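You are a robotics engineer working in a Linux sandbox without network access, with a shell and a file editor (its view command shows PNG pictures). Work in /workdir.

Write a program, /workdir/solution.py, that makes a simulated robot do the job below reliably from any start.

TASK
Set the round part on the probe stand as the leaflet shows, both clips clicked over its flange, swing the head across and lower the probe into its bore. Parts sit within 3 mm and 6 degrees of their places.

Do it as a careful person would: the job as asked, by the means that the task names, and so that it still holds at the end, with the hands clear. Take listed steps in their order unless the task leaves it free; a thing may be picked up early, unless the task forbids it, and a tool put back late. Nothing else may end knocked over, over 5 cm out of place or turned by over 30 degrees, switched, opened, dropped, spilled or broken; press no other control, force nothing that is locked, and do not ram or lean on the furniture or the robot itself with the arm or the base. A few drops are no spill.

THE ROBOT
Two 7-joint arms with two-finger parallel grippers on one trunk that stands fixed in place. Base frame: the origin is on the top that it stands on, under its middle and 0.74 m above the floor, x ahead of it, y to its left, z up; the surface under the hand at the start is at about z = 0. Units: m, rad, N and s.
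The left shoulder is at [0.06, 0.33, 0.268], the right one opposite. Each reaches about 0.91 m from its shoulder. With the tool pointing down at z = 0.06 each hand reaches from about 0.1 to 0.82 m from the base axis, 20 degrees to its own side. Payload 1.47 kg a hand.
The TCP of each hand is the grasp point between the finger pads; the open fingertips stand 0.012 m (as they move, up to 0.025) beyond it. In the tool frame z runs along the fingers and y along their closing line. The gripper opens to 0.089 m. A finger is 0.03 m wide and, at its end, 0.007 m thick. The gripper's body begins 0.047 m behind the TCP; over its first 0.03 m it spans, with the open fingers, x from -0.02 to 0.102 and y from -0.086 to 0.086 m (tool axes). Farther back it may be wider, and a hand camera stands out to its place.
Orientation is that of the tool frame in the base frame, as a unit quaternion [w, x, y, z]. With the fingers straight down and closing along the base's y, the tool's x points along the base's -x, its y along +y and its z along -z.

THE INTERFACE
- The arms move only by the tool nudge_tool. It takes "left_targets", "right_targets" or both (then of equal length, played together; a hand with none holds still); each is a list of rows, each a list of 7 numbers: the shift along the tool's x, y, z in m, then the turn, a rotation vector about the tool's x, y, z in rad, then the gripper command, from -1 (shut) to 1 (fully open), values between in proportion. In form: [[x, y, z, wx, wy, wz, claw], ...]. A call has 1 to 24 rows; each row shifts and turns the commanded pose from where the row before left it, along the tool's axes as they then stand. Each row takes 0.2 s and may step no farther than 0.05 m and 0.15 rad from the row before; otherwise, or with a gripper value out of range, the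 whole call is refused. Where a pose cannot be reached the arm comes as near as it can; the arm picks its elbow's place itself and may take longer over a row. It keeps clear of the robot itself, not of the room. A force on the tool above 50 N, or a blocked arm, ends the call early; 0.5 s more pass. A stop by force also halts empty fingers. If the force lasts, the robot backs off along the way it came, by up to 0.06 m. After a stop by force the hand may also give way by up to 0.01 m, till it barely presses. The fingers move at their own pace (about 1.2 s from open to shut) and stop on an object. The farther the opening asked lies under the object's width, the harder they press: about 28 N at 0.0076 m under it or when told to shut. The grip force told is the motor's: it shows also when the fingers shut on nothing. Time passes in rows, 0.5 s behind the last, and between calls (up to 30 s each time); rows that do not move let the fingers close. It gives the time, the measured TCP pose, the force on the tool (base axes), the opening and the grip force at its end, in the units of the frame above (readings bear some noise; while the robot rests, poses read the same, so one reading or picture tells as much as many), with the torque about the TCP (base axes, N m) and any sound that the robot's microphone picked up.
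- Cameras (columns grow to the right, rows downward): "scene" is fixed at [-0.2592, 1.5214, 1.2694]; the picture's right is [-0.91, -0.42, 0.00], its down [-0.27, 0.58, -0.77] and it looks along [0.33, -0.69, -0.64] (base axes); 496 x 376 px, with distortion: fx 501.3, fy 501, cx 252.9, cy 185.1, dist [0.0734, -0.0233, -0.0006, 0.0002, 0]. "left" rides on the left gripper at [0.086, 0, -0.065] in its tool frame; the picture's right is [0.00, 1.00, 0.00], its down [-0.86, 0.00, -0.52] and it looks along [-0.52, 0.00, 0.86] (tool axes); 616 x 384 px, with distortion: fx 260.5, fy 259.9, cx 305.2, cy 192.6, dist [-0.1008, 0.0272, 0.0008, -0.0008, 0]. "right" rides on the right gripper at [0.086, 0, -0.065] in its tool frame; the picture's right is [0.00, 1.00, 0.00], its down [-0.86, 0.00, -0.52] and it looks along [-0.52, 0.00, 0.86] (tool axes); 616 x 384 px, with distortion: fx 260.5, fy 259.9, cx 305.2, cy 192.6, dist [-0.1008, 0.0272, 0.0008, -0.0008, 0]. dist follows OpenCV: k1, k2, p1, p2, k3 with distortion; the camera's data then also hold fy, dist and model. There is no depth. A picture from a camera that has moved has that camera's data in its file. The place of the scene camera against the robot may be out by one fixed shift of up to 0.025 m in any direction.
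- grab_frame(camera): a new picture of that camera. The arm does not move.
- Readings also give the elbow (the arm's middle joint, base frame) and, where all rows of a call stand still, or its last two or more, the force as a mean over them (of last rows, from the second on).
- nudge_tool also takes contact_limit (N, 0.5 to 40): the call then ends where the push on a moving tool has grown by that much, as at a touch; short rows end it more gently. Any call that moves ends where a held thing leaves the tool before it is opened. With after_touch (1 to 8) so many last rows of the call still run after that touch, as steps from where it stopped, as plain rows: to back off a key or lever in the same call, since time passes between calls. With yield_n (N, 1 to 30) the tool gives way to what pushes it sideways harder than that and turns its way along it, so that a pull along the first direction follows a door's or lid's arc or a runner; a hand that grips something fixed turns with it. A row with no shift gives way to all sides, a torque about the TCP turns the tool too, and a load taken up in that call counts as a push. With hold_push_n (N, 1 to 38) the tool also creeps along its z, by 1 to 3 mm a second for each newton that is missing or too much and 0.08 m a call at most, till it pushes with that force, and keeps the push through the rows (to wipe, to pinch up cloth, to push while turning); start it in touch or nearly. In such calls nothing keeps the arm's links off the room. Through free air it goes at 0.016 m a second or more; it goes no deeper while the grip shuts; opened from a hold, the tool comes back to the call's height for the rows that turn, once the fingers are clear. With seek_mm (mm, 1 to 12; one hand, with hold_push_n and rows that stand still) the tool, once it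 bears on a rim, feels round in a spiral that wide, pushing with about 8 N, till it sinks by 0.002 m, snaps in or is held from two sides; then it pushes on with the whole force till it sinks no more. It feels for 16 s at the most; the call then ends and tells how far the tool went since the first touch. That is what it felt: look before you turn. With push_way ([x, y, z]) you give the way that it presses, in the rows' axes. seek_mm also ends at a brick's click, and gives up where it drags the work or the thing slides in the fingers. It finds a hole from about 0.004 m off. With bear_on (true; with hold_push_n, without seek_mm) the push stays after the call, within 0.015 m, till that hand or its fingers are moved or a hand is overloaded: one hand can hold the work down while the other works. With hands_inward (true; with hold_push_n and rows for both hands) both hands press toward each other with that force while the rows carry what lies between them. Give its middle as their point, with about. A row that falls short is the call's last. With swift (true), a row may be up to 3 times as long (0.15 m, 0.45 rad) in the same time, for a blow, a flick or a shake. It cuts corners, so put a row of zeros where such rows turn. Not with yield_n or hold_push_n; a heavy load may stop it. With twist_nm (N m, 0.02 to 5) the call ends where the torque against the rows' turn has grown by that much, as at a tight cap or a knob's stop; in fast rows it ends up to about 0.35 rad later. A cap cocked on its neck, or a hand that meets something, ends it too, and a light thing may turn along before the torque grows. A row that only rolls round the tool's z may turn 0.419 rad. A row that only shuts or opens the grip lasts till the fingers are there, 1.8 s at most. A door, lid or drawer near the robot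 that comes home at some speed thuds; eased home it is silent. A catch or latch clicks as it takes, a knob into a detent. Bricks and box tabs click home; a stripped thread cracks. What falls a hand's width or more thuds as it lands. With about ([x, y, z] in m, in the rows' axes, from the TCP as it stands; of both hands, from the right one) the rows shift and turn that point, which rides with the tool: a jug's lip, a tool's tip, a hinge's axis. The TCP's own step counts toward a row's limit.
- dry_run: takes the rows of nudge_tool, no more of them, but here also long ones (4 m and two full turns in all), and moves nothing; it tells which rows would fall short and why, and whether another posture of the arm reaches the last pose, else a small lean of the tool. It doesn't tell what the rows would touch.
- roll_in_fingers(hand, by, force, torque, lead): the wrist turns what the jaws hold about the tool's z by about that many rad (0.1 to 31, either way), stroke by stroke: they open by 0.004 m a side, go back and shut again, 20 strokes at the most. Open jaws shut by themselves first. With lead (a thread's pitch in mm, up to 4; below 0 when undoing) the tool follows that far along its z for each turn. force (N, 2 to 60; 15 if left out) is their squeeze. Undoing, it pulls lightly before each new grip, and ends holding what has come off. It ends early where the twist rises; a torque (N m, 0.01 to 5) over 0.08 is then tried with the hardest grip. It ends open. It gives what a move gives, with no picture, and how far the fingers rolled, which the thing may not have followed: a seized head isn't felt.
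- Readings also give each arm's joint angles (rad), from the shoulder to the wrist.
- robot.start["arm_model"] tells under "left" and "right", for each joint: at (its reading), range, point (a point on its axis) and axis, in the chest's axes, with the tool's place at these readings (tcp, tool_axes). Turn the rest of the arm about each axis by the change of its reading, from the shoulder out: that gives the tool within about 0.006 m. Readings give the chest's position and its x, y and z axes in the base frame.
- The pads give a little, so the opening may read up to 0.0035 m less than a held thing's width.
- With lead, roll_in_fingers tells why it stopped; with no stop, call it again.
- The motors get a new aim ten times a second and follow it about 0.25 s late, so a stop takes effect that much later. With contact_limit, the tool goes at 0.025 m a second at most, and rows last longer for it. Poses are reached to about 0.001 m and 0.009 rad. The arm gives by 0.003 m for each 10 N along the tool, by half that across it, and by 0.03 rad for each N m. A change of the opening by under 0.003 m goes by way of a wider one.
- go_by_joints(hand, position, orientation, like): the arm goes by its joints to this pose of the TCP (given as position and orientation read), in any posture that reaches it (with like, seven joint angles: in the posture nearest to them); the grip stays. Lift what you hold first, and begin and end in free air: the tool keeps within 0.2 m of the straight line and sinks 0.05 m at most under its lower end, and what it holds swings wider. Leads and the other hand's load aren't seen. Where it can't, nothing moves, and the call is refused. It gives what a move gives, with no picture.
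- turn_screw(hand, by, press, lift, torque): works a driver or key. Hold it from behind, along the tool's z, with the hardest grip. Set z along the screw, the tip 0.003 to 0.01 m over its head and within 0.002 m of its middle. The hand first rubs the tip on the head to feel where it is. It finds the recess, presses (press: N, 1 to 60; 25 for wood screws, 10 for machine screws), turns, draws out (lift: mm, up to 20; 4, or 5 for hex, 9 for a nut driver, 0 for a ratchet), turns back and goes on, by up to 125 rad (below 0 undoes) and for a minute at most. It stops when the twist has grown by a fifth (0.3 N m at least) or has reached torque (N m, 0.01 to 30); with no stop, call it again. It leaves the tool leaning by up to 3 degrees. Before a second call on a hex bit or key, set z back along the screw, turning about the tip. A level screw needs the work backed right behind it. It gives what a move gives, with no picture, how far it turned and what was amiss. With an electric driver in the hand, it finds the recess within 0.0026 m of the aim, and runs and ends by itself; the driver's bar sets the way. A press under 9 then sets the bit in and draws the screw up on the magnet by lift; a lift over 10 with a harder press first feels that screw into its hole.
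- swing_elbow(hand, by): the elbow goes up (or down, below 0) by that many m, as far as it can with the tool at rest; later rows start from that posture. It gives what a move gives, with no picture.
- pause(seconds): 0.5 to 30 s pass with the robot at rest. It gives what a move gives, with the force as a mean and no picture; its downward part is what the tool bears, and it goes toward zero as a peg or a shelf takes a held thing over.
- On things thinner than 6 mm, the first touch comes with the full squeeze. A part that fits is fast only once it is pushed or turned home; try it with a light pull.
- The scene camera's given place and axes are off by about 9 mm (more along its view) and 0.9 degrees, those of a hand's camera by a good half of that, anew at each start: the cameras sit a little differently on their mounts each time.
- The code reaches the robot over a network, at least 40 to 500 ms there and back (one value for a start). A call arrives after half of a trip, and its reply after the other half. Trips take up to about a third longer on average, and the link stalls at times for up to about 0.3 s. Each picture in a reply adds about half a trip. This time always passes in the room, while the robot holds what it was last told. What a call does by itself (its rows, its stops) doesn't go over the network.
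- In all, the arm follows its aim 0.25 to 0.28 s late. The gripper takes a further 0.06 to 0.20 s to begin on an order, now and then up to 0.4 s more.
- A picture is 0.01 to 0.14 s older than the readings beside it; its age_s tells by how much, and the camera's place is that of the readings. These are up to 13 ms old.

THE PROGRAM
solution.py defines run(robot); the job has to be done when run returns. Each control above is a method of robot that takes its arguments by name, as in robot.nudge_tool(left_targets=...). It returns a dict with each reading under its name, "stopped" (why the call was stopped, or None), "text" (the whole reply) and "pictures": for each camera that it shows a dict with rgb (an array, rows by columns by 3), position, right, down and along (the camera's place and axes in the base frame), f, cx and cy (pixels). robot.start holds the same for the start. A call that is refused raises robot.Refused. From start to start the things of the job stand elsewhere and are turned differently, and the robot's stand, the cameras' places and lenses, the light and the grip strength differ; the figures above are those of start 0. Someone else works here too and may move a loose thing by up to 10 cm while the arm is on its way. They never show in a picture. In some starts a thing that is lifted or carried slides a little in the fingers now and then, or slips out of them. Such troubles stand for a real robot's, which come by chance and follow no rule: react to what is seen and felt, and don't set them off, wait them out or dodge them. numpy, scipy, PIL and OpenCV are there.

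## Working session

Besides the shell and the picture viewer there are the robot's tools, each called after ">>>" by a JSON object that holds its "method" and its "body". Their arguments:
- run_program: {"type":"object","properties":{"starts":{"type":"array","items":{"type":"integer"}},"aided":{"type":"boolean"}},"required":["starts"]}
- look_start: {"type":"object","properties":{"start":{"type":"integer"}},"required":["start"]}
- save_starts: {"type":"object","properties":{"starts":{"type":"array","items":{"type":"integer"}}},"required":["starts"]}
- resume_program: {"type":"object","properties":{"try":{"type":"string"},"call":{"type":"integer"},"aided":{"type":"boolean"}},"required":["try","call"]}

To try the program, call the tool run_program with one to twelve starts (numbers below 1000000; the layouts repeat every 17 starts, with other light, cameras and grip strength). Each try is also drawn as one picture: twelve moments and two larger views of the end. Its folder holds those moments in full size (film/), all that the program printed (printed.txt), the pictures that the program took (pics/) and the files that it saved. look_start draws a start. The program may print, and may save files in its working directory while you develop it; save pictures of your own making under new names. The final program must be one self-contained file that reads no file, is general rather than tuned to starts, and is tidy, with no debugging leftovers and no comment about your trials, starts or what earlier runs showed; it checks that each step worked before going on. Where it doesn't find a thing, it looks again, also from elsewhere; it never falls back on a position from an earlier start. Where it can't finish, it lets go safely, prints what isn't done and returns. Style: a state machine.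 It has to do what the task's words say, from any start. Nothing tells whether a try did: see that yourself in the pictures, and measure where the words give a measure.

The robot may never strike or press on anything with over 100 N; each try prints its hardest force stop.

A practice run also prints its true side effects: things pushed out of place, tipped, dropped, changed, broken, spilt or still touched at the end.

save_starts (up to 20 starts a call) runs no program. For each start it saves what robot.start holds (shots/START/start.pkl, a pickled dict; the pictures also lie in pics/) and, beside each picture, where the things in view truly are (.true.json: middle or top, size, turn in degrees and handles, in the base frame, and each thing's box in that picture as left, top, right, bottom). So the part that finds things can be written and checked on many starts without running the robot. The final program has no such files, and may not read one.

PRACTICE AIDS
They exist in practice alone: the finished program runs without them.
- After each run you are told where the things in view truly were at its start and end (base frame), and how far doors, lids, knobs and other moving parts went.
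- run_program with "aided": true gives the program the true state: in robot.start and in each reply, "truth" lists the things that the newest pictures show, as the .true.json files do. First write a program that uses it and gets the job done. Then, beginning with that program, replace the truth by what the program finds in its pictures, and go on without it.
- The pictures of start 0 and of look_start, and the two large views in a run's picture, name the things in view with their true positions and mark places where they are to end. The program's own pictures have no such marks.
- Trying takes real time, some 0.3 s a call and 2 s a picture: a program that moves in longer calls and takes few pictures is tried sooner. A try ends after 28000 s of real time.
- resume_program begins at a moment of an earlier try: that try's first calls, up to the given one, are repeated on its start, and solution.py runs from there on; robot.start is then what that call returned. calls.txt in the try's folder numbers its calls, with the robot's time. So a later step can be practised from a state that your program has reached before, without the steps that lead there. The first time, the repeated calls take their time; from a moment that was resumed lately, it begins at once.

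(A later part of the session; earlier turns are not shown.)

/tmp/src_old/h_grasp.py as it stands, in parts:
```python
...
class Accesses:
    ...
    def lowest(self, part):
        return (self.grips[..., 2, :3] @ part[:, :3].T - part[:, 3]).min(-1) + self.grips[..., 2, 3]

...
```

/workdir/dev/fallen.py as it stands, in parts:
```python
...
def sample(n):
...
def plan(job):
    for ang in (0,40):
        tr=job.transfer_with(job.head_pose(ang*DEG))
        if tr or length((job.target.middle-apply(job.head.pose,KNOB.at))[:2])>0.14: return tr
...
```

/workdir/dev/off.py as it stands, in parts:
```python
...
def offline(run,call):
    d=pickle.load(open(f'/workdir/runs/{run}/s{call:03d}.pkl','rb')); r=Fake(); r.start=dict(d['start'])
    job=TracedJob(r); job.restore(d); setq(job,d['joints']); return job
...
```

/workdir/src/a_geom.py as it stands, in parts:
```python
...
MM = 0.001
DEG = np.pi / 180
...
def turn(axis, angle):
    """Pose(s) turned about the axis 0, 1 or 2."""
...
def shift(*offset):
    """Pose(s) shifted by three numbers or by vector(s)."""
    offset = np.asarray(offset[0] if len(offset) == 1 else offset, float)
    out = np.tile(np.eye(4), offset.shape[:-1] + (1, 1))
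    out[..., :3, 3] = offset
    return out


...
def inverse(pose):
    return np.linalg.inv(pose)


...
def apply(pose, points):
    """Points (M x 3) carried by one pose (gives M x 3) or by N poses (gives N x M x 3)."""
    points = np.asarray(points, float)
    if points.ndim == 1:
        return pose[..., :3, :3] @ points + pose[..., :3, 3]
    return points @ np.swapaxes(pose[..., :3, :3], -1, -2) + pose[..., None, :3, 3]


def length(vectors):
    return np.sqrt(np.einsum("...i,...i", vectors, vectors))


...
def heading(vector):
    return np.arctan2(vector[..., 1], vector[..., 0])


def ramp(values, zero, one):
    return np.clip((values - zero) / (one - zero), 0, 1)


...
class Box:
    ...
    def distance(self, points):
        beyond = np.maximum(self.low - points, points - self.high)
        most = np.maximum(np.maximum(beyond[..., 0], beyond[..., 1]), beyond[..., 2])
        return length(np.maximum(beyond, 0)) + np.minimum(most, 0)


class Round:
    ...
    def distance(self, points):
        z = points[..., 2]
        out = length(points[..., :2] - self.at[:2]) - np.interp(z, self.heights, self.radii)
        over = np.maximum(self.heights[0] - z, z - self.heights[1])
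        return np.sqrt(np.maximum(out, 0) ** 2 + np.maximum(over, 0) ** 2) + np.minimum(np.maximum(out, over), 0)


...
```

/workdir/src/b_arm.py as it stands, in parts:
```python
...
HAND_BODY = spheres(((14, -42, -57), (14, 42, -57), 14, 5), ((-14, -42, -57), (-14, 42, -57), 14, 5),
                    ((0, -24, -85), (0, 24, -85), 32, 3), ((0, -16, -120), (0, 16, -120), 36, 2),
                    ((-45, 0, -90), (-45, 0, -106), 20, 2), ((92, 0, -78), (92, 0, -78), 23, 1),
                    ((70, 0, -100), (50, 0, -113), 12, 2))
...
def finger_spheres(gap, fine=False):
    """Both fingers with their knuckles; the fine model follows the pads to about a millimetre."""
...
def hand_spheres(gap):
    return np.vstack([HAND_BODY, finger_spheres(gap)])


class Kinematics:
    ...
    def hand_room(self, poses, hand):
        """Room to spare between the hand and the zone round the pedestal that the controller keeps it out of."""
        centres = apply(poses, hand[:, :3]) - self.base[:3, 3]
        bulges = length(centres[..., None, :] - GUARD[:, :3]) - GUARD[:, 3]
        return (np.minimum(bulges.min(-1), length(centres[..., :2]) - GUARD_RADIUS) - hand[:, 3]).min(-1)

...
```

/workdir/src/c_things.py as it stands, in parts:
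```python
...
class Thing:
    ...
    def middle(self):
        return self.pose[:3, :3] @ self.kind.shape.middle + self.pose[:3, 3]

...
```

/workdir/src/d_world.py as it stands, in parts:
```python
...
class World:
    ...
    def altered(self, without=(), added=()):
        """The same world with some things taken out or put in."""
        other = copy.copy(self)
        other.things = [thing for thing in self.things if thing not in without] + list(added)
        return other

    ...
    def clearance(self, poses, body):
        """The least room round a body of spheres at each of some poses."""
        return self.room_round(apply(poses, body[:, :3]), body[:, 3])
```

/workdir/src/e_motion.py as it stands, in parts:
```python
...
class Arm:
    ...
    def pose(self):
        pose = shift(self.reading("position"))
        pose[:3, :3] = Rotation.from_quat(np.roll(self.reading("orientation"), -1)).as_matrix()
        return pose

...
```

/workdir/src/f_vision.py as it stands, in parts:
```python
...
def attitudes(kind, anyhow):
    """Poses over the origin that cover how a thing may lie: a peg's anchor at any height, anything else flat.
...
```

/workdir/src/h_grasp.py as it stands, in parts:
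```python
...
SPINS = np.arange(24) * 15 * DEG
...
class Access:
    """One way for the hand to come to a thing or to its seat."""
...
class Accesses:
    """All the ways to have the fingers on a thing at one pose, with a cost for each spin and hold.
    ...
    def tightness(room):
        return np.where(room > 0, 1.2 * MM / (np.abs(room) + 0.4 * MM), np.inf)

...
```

```bash
cd /workdir; export OMP_NUM_THREADS=1; cat >> src/h_grasp.py <<'E'


class Pushes:
    """The ways to push a thing that the fingers cannot take, with their shut tips, to where it lies more open."""

    STEPS = np.arange(0, 0.125, 0.01)

    def __init__(self, pilot, thing):
        self.pilot, self.thing, self.world = pilot, thing, pilot.world.altered([thing])
        self.outline = apply(thing.pose, thing.kind.shape.vertices)
        self.blade = finger_spheres(0, fine=True)
        leans = [(0, 0), *itertools.product(SPINS[::3], (20 * DEG, 40 * DEG))]
        self.attitudes = np.array([turn(2, way) @ turn(1, np.pi + lean) @ turn(2, way + spin)
                                   for way, lean in leans for spin in SPINS[::3]])

    def crowding(self, way):
        """How hemmed in the thing is at each step of a push; infinite from where it would run into something."""
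        moves = self.STEPS[:, None] * way
        room = self.world.distance(self.outline + moves[:, None], 0.03).min(1)
        reach = length((self.thing.middle + moves - self.pilot.kinematics.base[:3, 3])[:, :2])
        costs = 4 * ramp(room, 0.025, 0) + 4 * ramp(reach, 0.2, 0.08) + 4 * ramp(reach, 0.42, 0.6)
        return np.where(np.minimum.accumulate(room) > min(room[0], 2 * MM) - 2 * MM, costs, np.inf)

    def starts(self, frame):
        """Tool poses with the tips just behind the thing, seen along a frame's x, and how unsure each is."""
        outline, tips = apply(inverse(frame), self.outline), apply(self.attitudes, self.blade[:, :3])
        radii, floor = self.blade[:, 3], outline[:, 2].min() + 2 * MM
        z = floor - lowest(self.attitudes, self.blade)
        over_floor = tips[..., 2] - radii + z[:, None] - floor
        x = outline[:, 0].min() - 3 * MM - np.where(over_floor < 0.012, tips[..., 0] + radii, -1).max(1)
        left, right = (np.where(over_floor < 4 * MM, side * tips[..., 1], -1).max(1) for side in (1, -1))
        aside = np.linspace(-0.85, 0.85, 7)[:, None]
        y = (right - left + aside * (right + left)) / 2
        poses = frame @ shift(np.stack(np.broadcast_arrays(x, y, z), -1)) @ self.attitudes
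        costs = 4 * MM / ((1 - np.abs(aside)) * (right + left) / 2 + MM) + 2 * (1 + self.attitudes[:, 2, 2])
        return poses.reshape(-1, 4, 4), costs.ravel()

    def access(self, frame, move):
        """The best start for one push: (cost, access) or None."""
        poses, costs = self.starts(frame)
        moves, room = shift(np.linspace(0, 1, int(length(move) / 0.015) + 2)[:, None] * move), np.full(len(poses), 0.01)
        for station, (part, berth) in itertools.product(moves, ((HAND_BODY, 4 * MM), (self.blade, MM))):
            left = room > 0
            if left.any():
                there = station @ poses[left]
                room[left] = np.min([room[left], self.world.clearance(there, part) - berth,
                                     self.pilot.kinematics.hand_room(there, part) - MM], 0)
        costs, back = costs + Accesses.tightness(room), shift(0, 0, -0.045)
        for k in np.argsort(costs)[:min(np.isfinite(costs).sum(), 25)]:
            way = np.array([poses[k] @ back, *(moves @ poses[k]), moves[-1] @ poses[k] @ back])
            if self.world.clearance(way[[0, -1]], hand_spheres(0)).min() > 3 * MM:
                posture = self.pilot.posture(way, hand_spheres(0))
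                if posture:
                    return costs[k] + posture[0], Access(way[1], (way[0] - way[1])[:3, 3], posture[1], None, 0, 0)
        return None

    def best(self):
        """The access for the best push and the move that follows it, or None."""
        frames = shift(self.thing.middle) @ turn(2, heading(self.thing.pose[:3, 2]) + SPINS)
        costs = np.array([self.crowding(frame[:3, 0]) for frame in frames]) + 10 * self.STEPS
        best, limit = None, costs[0, 0] + 5
        costs[(costs > costs[:, :1] + 0.3) | (self.STEPS < 0.015)] = np.inf
        while costs.min() < limit - 1.5:
            way, step = np.unravel_index(costs.argmin(), costs.shape)
            move = self.STEPS[step] * frames[way, :3, 0]
            found = self.access(frames[way], move)
            if found and costs[way, step] + found[0] < limit:
                best, limit = (found[1], move), costs[way, step] + found[0]
            costs[way, step // 2 + 1:] = np.inf
        return best
E
cat > t.py <<'E'
exec(open('/workdir/dev/fallen.py').read().split("if __name__")[0])
for n in map(int,sys.argv[1:]):
    if n<0: job=offline('042_start114',534); t=job.target; job.seat=job.seats[3]
    else: job,t,gap=sample(n)
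    out=f'{n} {t.kind.name[:4]} {(t.middle[:2]*1e3).round()} ax {heading(t.pose[:3,2])/DEG:.0f}'
    for _ in range(3):
        t0=time.process_time(); p=Pushes(job.pilot,t).best()
        if not p: out+=f' | NO PUSH {time.process_time()-t0:.0f}s'; break
        a,m=p; t.pose=shift(m)@t.pose; out+=f' | {(m[:2]*1e3).round()} lean {lean(a)} {time.process_time()-t0:.0f}s'
        tr=plan(job)
        if tr: out+=f' OK {tr.cost:.1f}'; break
    print(out,flush=True)
E
(python t.py -1 60 64 76 92 140 172 176 232 244 256 272 5 41 > p1.txt 2>&1 &); python t.py 65 75 93 105 107 115 141 193 219 221 225 253 289 > p2.txt 2>&1; sleep 20; cat p1.txt p2.txt
```

```text
-1 cent [245. 332.] ax -4 | [30. -2.] lean 20 1s | [120.  -9.] lean 20 1s OK 0.9
60 cent [148. 343.] ax -163 | [ 16. -26.] lean 40 0s OK 5.9
64 cent [228. 428.] ax 30 | [-70.  -1.] lean 20 0s OK 4.9
76 cent [278. 433.] ax 12 | [120.  -5.] lean 0 1s OK 1.3
92 cent [196. 333.] ax -73 | [-1. 40.] lean 40 1s | [-14. -58.] lean 20 1s OK 7.3
140 cent [197. 298.] ax -103 | NO PUSH 1s
172 cent [192. 308.] ax 113 | [ -14. -119.] lean 20 1s OK 2.4
176 cent [106. 385.] ax 124 | [ 11. -17.] lean 40 1s | NO PUSH 1s
232 cent [328. 405.] ax -82 | [11. 99.] lean 20 2s OK 4.1
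244 cent [306. 617.] ax 81 | [47. 18.] lean 40 1s OK 7.0
256 cent [166. 540.] ax 113 | [ -7. -60.] lean 0 1s OK 6.7
272 cent [261. 435.] ax -8 | NO PUSH 1s
65 cent [415. 256.] ax 179 | [-88. -48.] lean 20 0s OK 0.8
75 clip [167. 325.] ax 60 | [-15.  58.] lean 40 1s OK 12.4
93 clip [161. 298.] ax 56 | NO PUSH 0s
105 cent [233. 386.] ax -178 | [96. 29.] lean 0 1s OK 1.3
107 clip [161. 333.] ax 28 | [-7. 29.] lean 40 1s | NO PUSH 0s
115 clip [147. 279.] ax 42 | [ -36. -114.] lean 40 0s OK 8.6
141 clip [166. 295.] ax 91 | [-5. 19.] lean 20 0s | NO PUSH 0s
193 cent [369. 240.] ax 7 | [89. 11.] lean 0 1s OK 2.1
219 clip [150. 324.] ax 52 | [ -47. -110.] lean 40 0s OK 5.4
221 clip [190. 218.] ax -44 | [-29.  -8.] lean 40 1s OK 4.9
225 cent [259. 195.] ax -50 | [-13.  15.] lean 0 1s | [-13.  15.] lean 20 1s | [-70.   6.] lean 20 1s OK 2.9
253 clip [172. 275.] ax -103 | [   4. -110.] lean 40 0s OK 4.3
289 cent [504. 218.] ax -101 | NO PUSH 0s
```

```bash
cd /workdir; ls; wc -l src/*.py; cat mk.sh; ls dev
```

```text
__pycache__
dev
lay
lg
mk.sh
p1.txt
p2.txt
pics
runs
shots
solution.py
src
src_bak_0700
src_bak_0830
start0
t.py
   167 src/a_geom.py
   133 src/b_arm.py
   178 src/c_things.py
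    95 src/d_world.py
   315 src/e_motion.py
   347 src/f_vision.py
    59 src/g_lookout.py
   390 src/h_grasp.py
   184 src/i_fitter.py
   398 src/j_job.py
  2266 total
#!/bin/bash
cd /workdir; cat src/*.py $(for f in "$@"; do echo dev/$f.py; done) > solution.py; python -m py_compile solution.py && wc -l solution.py
ba.py
bench.py
bench0.py
berth.py
collect1.py
collect2.py
corr0.npy
crop.py
dbg.py
drop.py
events.py
fallen.py
held.py
holdset.py
holdtest.py
hook.py
kin0.py
lib0.py
load.py
maps.py
meas.py
mklay.py
mos.py
o.sh
off.py
partacc.py
phys1.py
physlib.py
plan0.py
plan1.py
probe.py
probe2.py
probe3.py
recal.py
refus.py
refus2.py
res.py
routes.py
show.py
sub.py
survey.py
trace.py
truths.py
view.py
w4.pkl
why.py
x.py
```

```bash
cd /workdir; cat src/j_job.py
```

```text
# ---------------------------------------------------------------- the job

class Job:
    """The state machine: each state is a method that returns the next one."""

    LOOSE = (GLASS, PIN, PART, CLIP)
    PATIENCE = 10           # setbacks that one step may take

    def __init__(self, robot):
        self.arm, self.other_arm = Arm(robot, "left"), Arm(robot, "right")
        self.world = World(self.arm.kinematics.base)
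        self.pilot = Pilot(self.arm, self.world)
        self.lookout = Lookout(robot, self.pilot)
        self.fitter = Fitter(self.pilot, self.lookout)
        self.stand = self.head = None
        self.seats, self.setbacks = [], 0
        self.spots = {}         # for each kind, the places where a missing thing is still to be looked for
        self.decoys = []        # things that did not bear a closer look
        self.is_reviewed = self.is_done = False
        self.seat = self.target = self.transfer = self.origin = self.missing = None

    def run(self):
        state = self.get_ready
        while state:
            try:
                state = state()
            except Setback as setback:
                print(f"setback: {setback}")
                self.setbacks += 1
                state = self.recover if self.setbacks < self.PATIENCE + 4 else None
        self.report()

    def report(self):
        if self.is_done:
            print("done: the part is clipped to the stand and the probe is in its bore")
            return
        left = [] if self.stand else ["finding the stand", "setting and clipping the part"]
        left += [f"setting {seat.name}" for seat in self.seats if not seat.thing]
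        left += [] if self.stand and abs(self.head_state()[0] - ACROSS) < 2 * DEG else ["swinging the head across"]
        print("not done: " + ", ".join(left + ["lowering the probe"]))

    # ------------------------------------------------------------ what is known

    def loose(self, *kinds):
        seated = [seat.thing for seat in self.seats]
        return [thing for thing in self.world.things if thing.kind in kinds and thing not in seated]

    def blockers(self):
        """The loose things that lie where the next one is to go."""
        return [thing for thing in self.loose(*self.LOOSE) if thing.overlaps(Thing(self.seat.kind, self.seat.pose))]

    def head_pose(self, angle, lowered=0.0):
        return self.stand.pose @ COLUMN @ turn(2, angle) @ shift(0, 0, -lowered)

    def head_state(self):
        """How far the head is swung, and how far lowered."""
        state = difference(self.head_pose(0), self.head.pose)
        return state[5], -state[2]

    def sightings(self, kind, pictures, centre, radius, is_sought):
        """The things of a kind that pictures show within a circle, but for those in their seats and for decoys."""
        known = [thing.pose for thing in self.loose(kind) if length((thing.middle - centre)[:2]) < radius]
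        found = find(kind, pictures, centre, radius, known)
        if is_sought and not kind.anchor and not any(thing.is_sure for thing in found):
            found = find(kind, pictures, centre, radius, [thing.pose for thing in found], anyhow=True)
        return [thing for thing in found if thing.middle[2] < Clutter.KIT_HEIGHT
                and not any(seat.kind is kind and seat.thing and thing.overlaps(seat.thing) for seat in self.seats)
                and (thing.is_sure or all(length(thing.middle - decoy.middle) > 0.03 for decoy in self.decoys))]

    def take_stock(self, pictures, centre, radius, kinds=LOOSE, sought=None):
        """Bring the known things up to date with what new pictures show within a circle; returns those seen."""
        seen = []
        for kind in kinds:
            count = kind.count - sum(seat.kind is kind and seat.thing is not None for seat in self.seats)
            found, kept = self.sightings(kind, pictures, centre, radius, kind is sought) if count else [], []
            for old in self.loose(kind):
                self.world.things.remove(old)
                same = [thing for thing in found if length(thing.middle - old.middle) < 0.02]
                if same:
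                    same[0].troubles = old.troubles
                elif not is_gone(old, pictures):
                    kept.append(old)
            self.world.things += sorted(found + kept, key=lambda t: -t.quality)[:count]
            seen += found
        self.world.update_clutter(pictures)
        return [thing for thing in seen if thing in self.world.things]

    def lose(self, thing, place):
        """Forget where a thing is; it will be looked for near a place first."""
        self.world.things = self.world.altered([thing]).things
        self.spots[thing.kind] = [place * [1, 1, 0], *self.sweep(place)]

    def sweep(self, place):
        """Spots all over the table, a little different each time, those near a place first."""
        offset = self.pilot.random.uniform(-0.05, 0.05, 3) * [1, 1, 0]
        spots = lattice(range(-20, 600, 190), range(-120, 900, 190), [0]) + offset
        return sorted(spots, key=lambda spot: length(spot - place))

    def steady(self, thing, pictures):
        """A peg that is down in a hole stands upright in it, which tells its place better than pictures do."""
        holes = [hole for holder in self.loose(HOLDER) for hole in holes_of(holder, thing.kind)] + self.seats
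        for hole in holes if thing.kind.anchor and thing.is_upright else ():
            off = thing.pose[:3, 3] - hole.pose[:3, 3]
            if hole.kind is thing.kind and length(off[:2]) < 7 * MM and abs(off[2]) < 2.5 * MM:
                upright = shift(hole.pose[:3, 3]) @ turn(2, heading(thing.pose[:3, 0]))
                thing.pose = fit(thing.kind, upright, pictures, play=np.diag([MM, MM, 0, 0, 0, 6 * DEG]))

    def as_seen_in(self, seat, pictures):
        seen = rated(seat.kind, seat.pose, pictures)
        self.steady(seen, pictures)
        return seen

    def sits(self, thing, seat, leeway=1.0):
        """Whether close-ups show a thing in its seat; if it shows near it, its pose is corrected."""
        points, pictures = apply(seat.pose, seat.kind.shape.core[::3]), []
        for count in (3, 2):
            pictures += self.lookout.look_round(points, count, without=[thing], earlier=pictures)
            seen = self.as_seen_in(seat, pictures)
            if seen.quality > 0.4 and seat.is_met_by(seen.pose, leeway):
                return True
        if seen.quality > 0.35:
            thing.pose = seen.pose
        return False

    # ------------------------------------------------------------ states: looking

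    def get_ready(self):
        """Raise both hands and park the one that is not needed."""
        for arm in (self.other_arm, self.arm):
            arm.slide(shift(0, 0, 0.38 - arm.pose[2, 3]) @ arm.pose, 0.045)
        kinematics = self.other_arm.kinematics
        options = kinematics.postures(shift(0.25, -0.62, 0.4) @ turn(2, 1.5) @ turn(1, np.pi))
        costs = 0.1 * np.abs(options - self.other_arm.joints).sum(1) - 3 * kinematics.frames(options)[:, 2, 2, 3]
        self.other_arm.jump(options[costs.argmin()])
        return self.find_stand

    def find_stand(self):
        """Look over the table from above, then round the stage, which also shows how the camera sits on its mount."""
        far = [self.lookout.look(np.array([[x, y, 0.3]]), 0.14, lean=0, yaw=0)
               for x, y in ((0.14, 0.72), (0.25, 0.48), (0.16, 0.12), (0.4, 0.2))]
        self.lookout.camera.learn_table(far)
        found = find(STAND, far, np.array([0.25, 0.4, 0]), 0.5)
        if not found:
            raise Setback("the stand is not to be seen")
        stand = Thing(STAND, found[0].pose)
        head = Thing(HEAD, stand.pose @ COLUMN)
        self.world.things[2:] = [stand, head]
        self.world.update_clutter(far)
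        near = self.lookout.look_round(apply(stand.pose, rings((45, 42, 6))), 4, 0.19)
        stand.pose = calibrated(stand.pose, near, far)
        head.pose = stand.pose @ COLUMN
        self.stand, self.head, self.seats = stand, head, leaflet(stand.pose)
        self.world.clutter = Clutter()
        self.world.update_clutter(far + near)
        pictures = far + near + [
            self.lookout.look(apply(stand.pose, lattice([80, 150], [100, 160], [10])), 0.28, lean=45 * DEG),
            self.lookout.look(apply(stand.pose, lattice([80, 170], [-90, -200], [10])), 0.3, lean=20 * DEG)]
        self.take_stock(pictures, apply(stand.pose, [0, -0.08, 0]), 0.36, (HOLDER, *self.LOOSE))
        return self.choose

    def choose(self):
        """The leaflet's next step, and a thing for it; one that lies in the seat already comes first."""
        self.seat = next((seat for seat in self.seats if seat.thing is None), None)
        if self.seat is None:
            return self.swing if self.is_reviewed else self.review
        things = self.blockers() or self.loose(self.seat.kind)
        if not things:
            self.missing = self.seat.kind
            return self.search
        self.target = min(things, key=lambda thing: thing.troubles - 0.5 * thing.is_upright - 0.3 * thing.quality
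                          - 20 * (length(thing.middle - self.seat.pose[:3, 3]) < 0.035))
        return self.inspect_holder if self.target.kind.anchor and not self.target.is_upright else self.inspect

    def search(self):
        """Look for a missing thing at the next spot where it may be."""
        kind = self.missing
        if not self.spots.setdefault(kind, self.sweep(self.stand.middle)):
            del self.spots[kind]
            self.setbacks += 3
            raise Setback(f"no {kind.name} is to be seen")
        spot = self.spots[kind].pop(0)
        with contextlib.suppress(NoWay):
            self.take_stock(self.lookout.look_round(spot + rings((70, 10, 6)), 3, 0.26), spot, 0.17, sought=kind)
        return self.choose

    def inspect_holder(self):
        """A thing that lies may have to be stood up in the holder, so its holes must be known well."""
        for holder in self.loose(HOLDER):
            pictures = self.lookout.look_round(apply(holder.pose, rings((45, 20, 6))), 3, 0.2, without=[holder])
            play = np.diag([4 * MM, 4 * MM, 0, 0, 0, 4 * DEG])
            seen = rated(HOLDER, fit(HOLDER, holder.pose, pictures, (8, 5), play), pictures)
            if seen.quality > 0.4:
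                holder.pose = seen.pose
            else:
                self.take_stock(pictures, holder.middle, 0.14, (HOLDER,))
        return self.inspect

    def inspect(self):
        """Close-ups of the chosen thing and its neighbours."""
        thing, kind, was_sure, pictures = self.target, self.target.kind, self.target.is_sure, []
        thing.troubles += 1
        for count in (3, 2):
            points = apply(thing.pose, kind.shape.core[::3])
            pictures += self.lookout.look_round(points, count, without=[thing], earlier=pictures)
            seen = [other for other in self.take_stock(pictures, thing.middle, 0.07, sought=kind) if other.kind is kind]
            if seen:
                self.target = min(seen, key=lambda other: length(other.middle - thing.middle) - 0.1 * other.is_sure)
                thing = self.target
                if thing.quality > kind.sure + 0.12 and length(thing.middle - points.mean(0)) < 0.035:
                    break
            elif thing not in self.world.things:
                break
        if seen and thing.is_sure:
            self.steady(thing, pictures)
            return self.plan
        if was_sure:
            self.lose(thing, thing.middle)
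            raise Setback(f"the {kind.name} is not where it was")
        self.world.things = self.world.altered([thing]).things
        self.decoys.append(thing)
        return self.choose

    # ------------------------------------------------------------ states: setting a thing

    def transfer_with(self, head_pose):
        """The best move for the chosen thing; one that is not yet due is only taken out of the way."""
        thing, pilot = self.target, Pilot(self.arm, self.world.altered([self.head], [Thing(HEAD, head_pose)]))
        seat = next(seat for seat in self.seats if seat.kind is thing.kind and not seat.thing)
        is_due = seat is self.seat and all(other is thing for other in self.blockers())
        for play in (4 * MM, 2.5 * MM):
            planner = Planner(pilot, thing, seat, play)
            transfer = planner.best() if is_due else planner.detour()
            if transfer:
                return transfer
        return None

    def plan(self):
        """Find a hold that gets the thing on, unless it is in its seat or nearly so."""
        thing, seat = self.target, self.seat
        if thing.kind is seat.kind and thing.troubles < 5 and (self.fitter.has_clicked or not seat.clicks):
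            if seat.is_met_by(thing.pose):
                return self.check
            if seat.is_near(thing.pose):
                return self.adjust
        self.transfer = self.transfer_with(self.head.pose)
        return self.pick if self.transfer else self.make_room

    def make_room(self):
        """The fingers cannot get at the thing: swing the head out of their way, or take a neighbour away first."""
        thing = self.target
        self.setbacks += 1
        is_parked = self.head_state()[0] < ASIDE / 2
        if length((thing.middle - apply(self.head.pose, KNOB.at))[:2]) < 0.14 or not is_parked:
            angle = ASIDE if is_parked else PARKED
            if self.transfer_with(self.head_pose(angle)):
                self.turn_head(angle)
                return self.inspect
        neighbours = {other: length(other.middle - thing.middle) for other in self.loose(*self.LOOSE)}
        neighbours = {other: gap + 0.03 * other.troubles for other, gap in neighbours.items() if 0 < gap < 0.08}
        if not neighbours or self.setbacks >= self.PATIENCE:
            raise Setback(f"the fingers cannot get at the {thing.kind.name}")
        self.target = min(neighbours, key=neighbours.get)
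        return self.inspect

    def pick(self):
        thing = self.target
        height = apply(thing.pose, thing.kind.shape.vertices)[:, 2].min()
        is_in_hole = thing.is_upright and height > 4 * MM
        self.origin = Seat("its place", thing.kind, thing.pose, PEG_LENGTH * is_in_hole, any_spin=False)
        self.fitter.pick(thing, self.transfer.pick)
        return self.put

    def put(self):
        thing, goal = self.target, self.transfer.goal
        self.fitter.put(goal, self.transfer.put)
        if goal is self.seat:
            thing.troubles = 0
            return self.check
        self.setbacks += 0.5
        is_due = thing.kind is self.seat.kind and not self.blockers()
        return self.inspect if is_due and self.setbacks < self.PATIENCE else self.recover

    def adjust(self):
        """Turn or shift a thing the last bit into its seat."""
        thing, seat = self.target, self.seat
        seat.leeway += 0.15
        way = motion(np.linspace(0, 1, 13)[:, None] * difference(thing.pose, seat.nearest(thing.pose)))
        self.fitter.lead(thing, thing.kind.waists[0], thing.pose @ way, 3 * MM)
        return self.check

    def check(self):
        """See that the thing sits as the leaflet shows."""
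        thing, seat = self.target, self.seat
        if seat.clicks and not self.fitter.has_clicked:
            raise Setback(f"{seat.name} has sprung out again")
        if not self.sits(thing, seat):
            raise Setback(f"{seat.name} does not sit as it should")
        thing.pose, seat.thing, self.setbacks = seat.pose, thing, 0
        self.world.snags.clear()
        self.fitter.attempt = None
        return self.choose if self.head_state()[0] < ASIDE / 2 else self.park

    def review(self):
        """Before the head comes across, see that the later steps have not shifted what the earlier ones set."""
        pictures = self.lookout.look_round(apply(self.stand.pose, rings((45, 80, 6))), 4, 0.17)
        self.is_reviewed = True
        for seat in self.seats[1:]:
            seen = self.as_seen_in(seat, pictures)
            if not (seen.quality > 0.25 and seat.is_met_by(seen.pose, 1.3) or self.sits(seat.thing, seat, 1.3)):
                seat.thing.troubles, seat.thing = 0, None
        return self.choose

    # ------------------------------------------------------------ states: the head

    def see_head(self):
        knob = apply(self.head.pose, KNOB.vertices[32::8])
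        seen = find_head(self.head_pose(0), self.lookout.look_round(knob, 2, 0.2, without=[self.head]))
        if seen.quality < 0.4:
            raise Setback("the head is not to be made out")
        self.head.pose = seen.pose

    def lead_head(self, way):
        self.fitter.lead(self.head, KNOB, np.array(way), 0.012)

    def turn_head(self, angle):
        """Swing the head by its knob; at either end it is led against its stop."""
        self.see_head()
        start, lowered = self.head_state()
        beyond = {PARKED: -0.5 * DEG, ACROSS: 1.5 * DEG}.get(angle, 0)
        self.lead_head([self.head_pose(a, lowered) for a in np.linspace(start, angle + beyond, 25)])
        if abs(self.head_state()[0] - angle) > 3 * DEG:
            raise Setback("the head does not swing all the way")

    def park(self):
        self.turn_head(PARKED)
        return self.choose

    def swing(self):
        if abs(self.head_state()[0] - ACROSS) > 1.5 * DEG:
            self.turn_head(ACROSS)
        return self.lower

    def lower(self):
        """Push the head down the column to its stop, which brings the probe into the bore."""
        self.see_head()
        angle, lowered = self.head_state()
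        if abs(angle - ACROSS) > 2 * DEG:
            raise Setback("the probe is not over the bore")
        self.head.pose = self.head_pose(ACROSS, lowered)
        self.lead_head([self.head_pose(ACROSS, z) for z in np.linspace(lowered, STROKE + 4 * MM, 25)])
        return self.finish

    def finish(self):
        """With the hand clear, see that the head has stayed across and down."""
        self.see_head()
        angle, lowered = self.head_state()
        if abs(angle - ACROSS) > 2 * DEG or lowered < STROKE - 4 * MM:
            raise Setback("the head is not across and down")
        self.is_done = True
        return None

    # ------------------------------------------------------------ states: after a setback

    def recover(self):
        """Get the hand empty and clear, and go on from what is then known."""
        fitter = self.fitter
        if fitter.attempt:
            self.world.snags.append(fitter.attempt.grip)
        is_lost = fitter.thing and not fitter.has_hold
        if is_lost:
            self.lose(fitter.thing, fitter.held_pose[:3, 3])
            self.missing, fitter.thing = fitter.thing.kind, None
            self.arm.grip(fitter.width + 4 * MM)
        if fitter.thing:
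            self.put_back()
        elif fitter.access:
            fitter.let_go()
        fitter.attempt = None
        if self.setbacks >= self.PATIENCE:
            return None
        return self.search if is_lost else self.choose if self.stand else self.find_stand

    def put_back(self):
        """Return the held thing to where it was taken from, or else set it down where the hand is."""
        fitter = self.fitter
        if fitter.access:
            fitter.withdraw()
        try:
            fitter.put(self.origin, self.transfer.pick)
        except NoWay:
            self.lose(fitter.thing, fitter.held_pose[:3, 3])
            fitter.set_down()


def run(robot):
    Job(robot).run()
```

```bash
cd /workdir; cat src/i_fitter.py
```

```text
# ---------------------------------------------------------------- handling

class Fitter:
    """Takes hold of things and puts them into seats, checking by sight, touch and sound."""

    TOUCH = 4.0     # the force of a first contact
    PUSH = 8.0      # the force for feeling a thing into its hole
    DRAG = 13.0     # the most for anything that slides

    def __init__(self, pilot, lookout):
        self.pilot, self.lookout, self.arm, self.world = pilot, lookout, pilot.arm, pilot.world
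        self.thing = None       # what the fingers hold
        self.in_hand = None     # its pose in the tool's frame
        self.as_seen = None     # that pose as the hand camera makes it out
        self.access = None      # how the hand came to where it works now
        self.attempt = None     # the last access that it set out for
        self.width = 0.0

    @property
    def held_pose(self):
        return self.arm.pose @ self.in_hand

    @property
    def has_hold(self):
        return -4 * MM < self.arm.gap - self.width < 2 * MM

    def check_hold(self):
        if not self.has_hold:
            raise Setback(f"the {self.thing.kind.name} has left the fingers")

    def loaded_hand(self):
        """The hand with what it holds, as spheres."""
        shape = self.thing.kind.shape
        load = np.insert(apply(self.in_hand, shape.core[::2]), 3, 0.4 * shape.reach, 1)
        return np.vstack([hand_spheres(self.arm.gap), load])

    def take(self, thing, access):
        """Close the fingers on a thing."""
        self.attempt = access
        self.arm.grip(access.opening)
        self.pilot.travel(access.joints, hand_spheres(access.opening))
        if is_gone(thing, [self.lookout.snap()]):
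            raise Setback(f"the {thing.kind.name} has been moved")
        self.access, self.width = access, access.width
        self.arm.slide(access.grip, 0.01, contact_limit=self.TOUCH)
        lag = (access.grip - self.arm.pose)[:3, 3]
        if length(lag) > 2.5 * MM:
            raise Setback(f"the fingers touched something on their way to the {thing.kind.name}")
        if length(lag) > 0.6 * MM:
            self.arm.slide(shift(0.7 * lag) @ self.arm.aim, contact_limit=self.TOUCH)
        self.arm.grip(0)
        if not self.has_hold:
            raise Setback(f"the fingers did not close on the {thing.kind.name}")

    def withdraw(self):
        """Leave the place of the last grip the way the hand came."""
        lift, done = self.access.lift, self.arm.aim[:3, 3] - self.access.grip[:3, 3]
        rest = lift * max(1 - done @ lift / (lift @ lift), 0)
        if not self.arm.slide(shift(rest) @ self.arm.aim, contact_limit=self.DRAG):
            raise Setback("the hand is caught, or has lost its load")
        self.access = None

    def let_go(self):
        """Open the fingers where they are and leave."""
        self.arm.grip(self.access.opening)
        self.thing = None
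        self.withdraw()

    def pick(self, thing, access):
        self.take(thing, access)
        self.thing, self.in_hand = thing, inverse(access.hold)
        self.in_hand[[0, 2], 3] += difference(self.arm.pose, access.grip)[[0, 2]]
        self.as_seen = self.see_load(self.in_hand)
        self.world.things.remove(thing)
        self.withdraw()
        self.check_hold()

    def see_load(self, guess):
        """The held thing's pose in the tool's frame, by the hand camera.  If it has slid, then most likely downward."""
        kind, picture, pose = self.thing.kind, self.lookout.snap(), self.arm.pose @ guess
        closing, down = guess[1, :3], -pose[2, :3]
        down = down - (down @ closing) * closing
        play = block_diag(np.array([down * 4, np.cross(down, closing) * 1.5, closing * 0.5]) * MM,
                          np.outer([4 * DEG, 0, 0], closing))
        near, far = (fit(kind, pose, [picture], reaches, play, tethered=True)
                     for reaches in ((3, 2, 2, 1.5), (12, 8, 5, 3, 2, 1.5)))
        has_slid_far = picture.support(kind, far) > picture.support(kind, near) + 0.15
        return inverse(self.arm.pose) @ (far if has_slid_far else near)

    def note_slide(self):
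        """Look whether the thing sits in the fingers as it did, and take note if it does not."""
        seen, core = self.see_load(self.as_seen), self.thing.kind.shape.core
        if length(apply(seen, core) - apply(self.as_seen, core)).max() > 2 * MM:
            self.in_hand, self.as_seen = seen @ inverse(self.as_seen) @ self.in_hand, seen

    def access_with_load(self, seat):
        poses = turn(2, SPINS if seat.any_spin else [0])[:, None] @ inverse(self.in_hand)
        holds = Holds(seat.kind, self.width, poses, np.zeros(1), np.zeros(1))
        access = accesses_to(seat, self.pilot, self.world, holds).best()
        return access and replace(access, hold=inverse(self.in_hand))

    def adapted(self, seat, access):
        """The access for the thing as it now sits in the fingers; if it has tipped too far, it goes in as it is."""
        goal, foot = access.grip @ inverse(access.hold), seat.kind.shape.pieces[0].vertices.mean(0)
        grip = goal @ inverse(self.in_hand)
        if length(difference(grip, access.grip)[3:]) > 5 * DEG:
            other = self.access_with_load(seat)
            if other:
                return other
            grip = shift(apply(goal, foot) - apply(access.grip @ self.in_hand, foot)) @ access.grip
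        return replace(access, grip=grip, hold=inverse(self.in_hand))

    def carry(self, seat, access):
        """Bring the held thing over its seat; gives the access that fits it there."""
        for _ in range(3):
            joints = access.joints
            self.pilot.travel(joints, self.loaded_hand())
            self.check_hold()
            self.note_slide()
            access = self.adapted(seat, access)
            if access.joints is joints:
                return access
        raise Setback(f"the {seat.kind.name} keeps sliding in the fingers")

    def put(self, seat, planned):
        """Set the held thing into a seat and let go of it."""
        self.attempt = planned
        self.access = self.carry(seat, self.access_with_load(seat) or planned)
        grip, lift = self.access.grip, self.access.lift
        drop = (grip @ self.in_hand)[2, 3] - seat.pose[2, 3]
        if seat.clicks:
            self.arm.last_sound = None
        self.arm.slide(shift(lift) @ grip, contact_limit=self.TOUCH)
        if self.arm.slide(shift(lift * (seat.depth - drop + 5 * MM) / lift[2]) @ grip, contact_limit=self.TOUCH):
            lag = (self.arm.aim - self.arm.pose)[:2, 3].clip(-MM, MM)
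            self.arm.slide(shift(*lag, -2.5 * MM) @ grip, 0.004, contact_limit=self.TOUCH)
        self.check_hold()
        if seat.depth:
            self.work_in(seat, min(drop + (4 if seat.clicks else 2) * MM, seat.depth - 1.75 * MM))
        if seat.clicks:
            self.click_home()
        self.thing.pose = shift(0, 0, seat.pose[2, 3] - self.held_pose[2, 3]) @ self.held_pose
        self.world.things.append(self.thing)
        self.let_go()

    def work_in(self, seat, highest):
        """A thing that stands too high, on a rim, is pressed and then felt into its hole."""
        for force, options in ((6.0, {}), (self.PUSH, {"seek_mm": 4})):
            if self.held_pose[2, 3] > seat.pose[2, 3] + highest and not (seat.clicks and self.has_clicked):
                self.arm.press(force, **options)
        self.check_hold()
        if seat.kind.anchor and self.held_pose[2, 3] > seat.pose[2, 3] + max(highest, seat.depth - 4 * MM):
            raise Setback(f"the {seat.kind.name} does not go into its hole")

    @property
    def has_clicked(self):
        return self.arm.last_sound == "snap"

    def click_home(self):
        """Press the clip right home, harder each time, until it has been heard to snap in."""
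        for force in (7.0, 10.0, self.DRAG):
            self.arm.press(force)
            if self.has_clicked:
                return
        raise Setback("the clip does not click home")

    def set_down(self):
        """With nowhere to take it, lower the held thing until it rests on what is under it."""
        over = self.arm.aim
        self.arm.slide(shift(0, 0, -lowest(over, self.loaded_hand()) - 0.01) @ over, contact_limit=self.TOUCH)
        self.arm.grip(self.width + 8 * MM)
        self.thing = None
        self.arm.slide(over, contact_limit=self.DRAG)

    def lead(self, thing, waist, way, play):
        """Take a thing from above and lead it, without lifting it, through some poses or as far as it goes."""
        self.take(thing, access_from_above(self.pilot, thing, waist, way[::4], play))
        hold = inverse(thing.pose) @ self.arm.pose
        self.arm.follow(way[1:] @ hold, contact_limit=self.DRAG)
        self.access = replace(self.access, grip=self.arm.pose)
        thing.pose = self.arm.pose @ inverse(hold)
        self.let_go()
```

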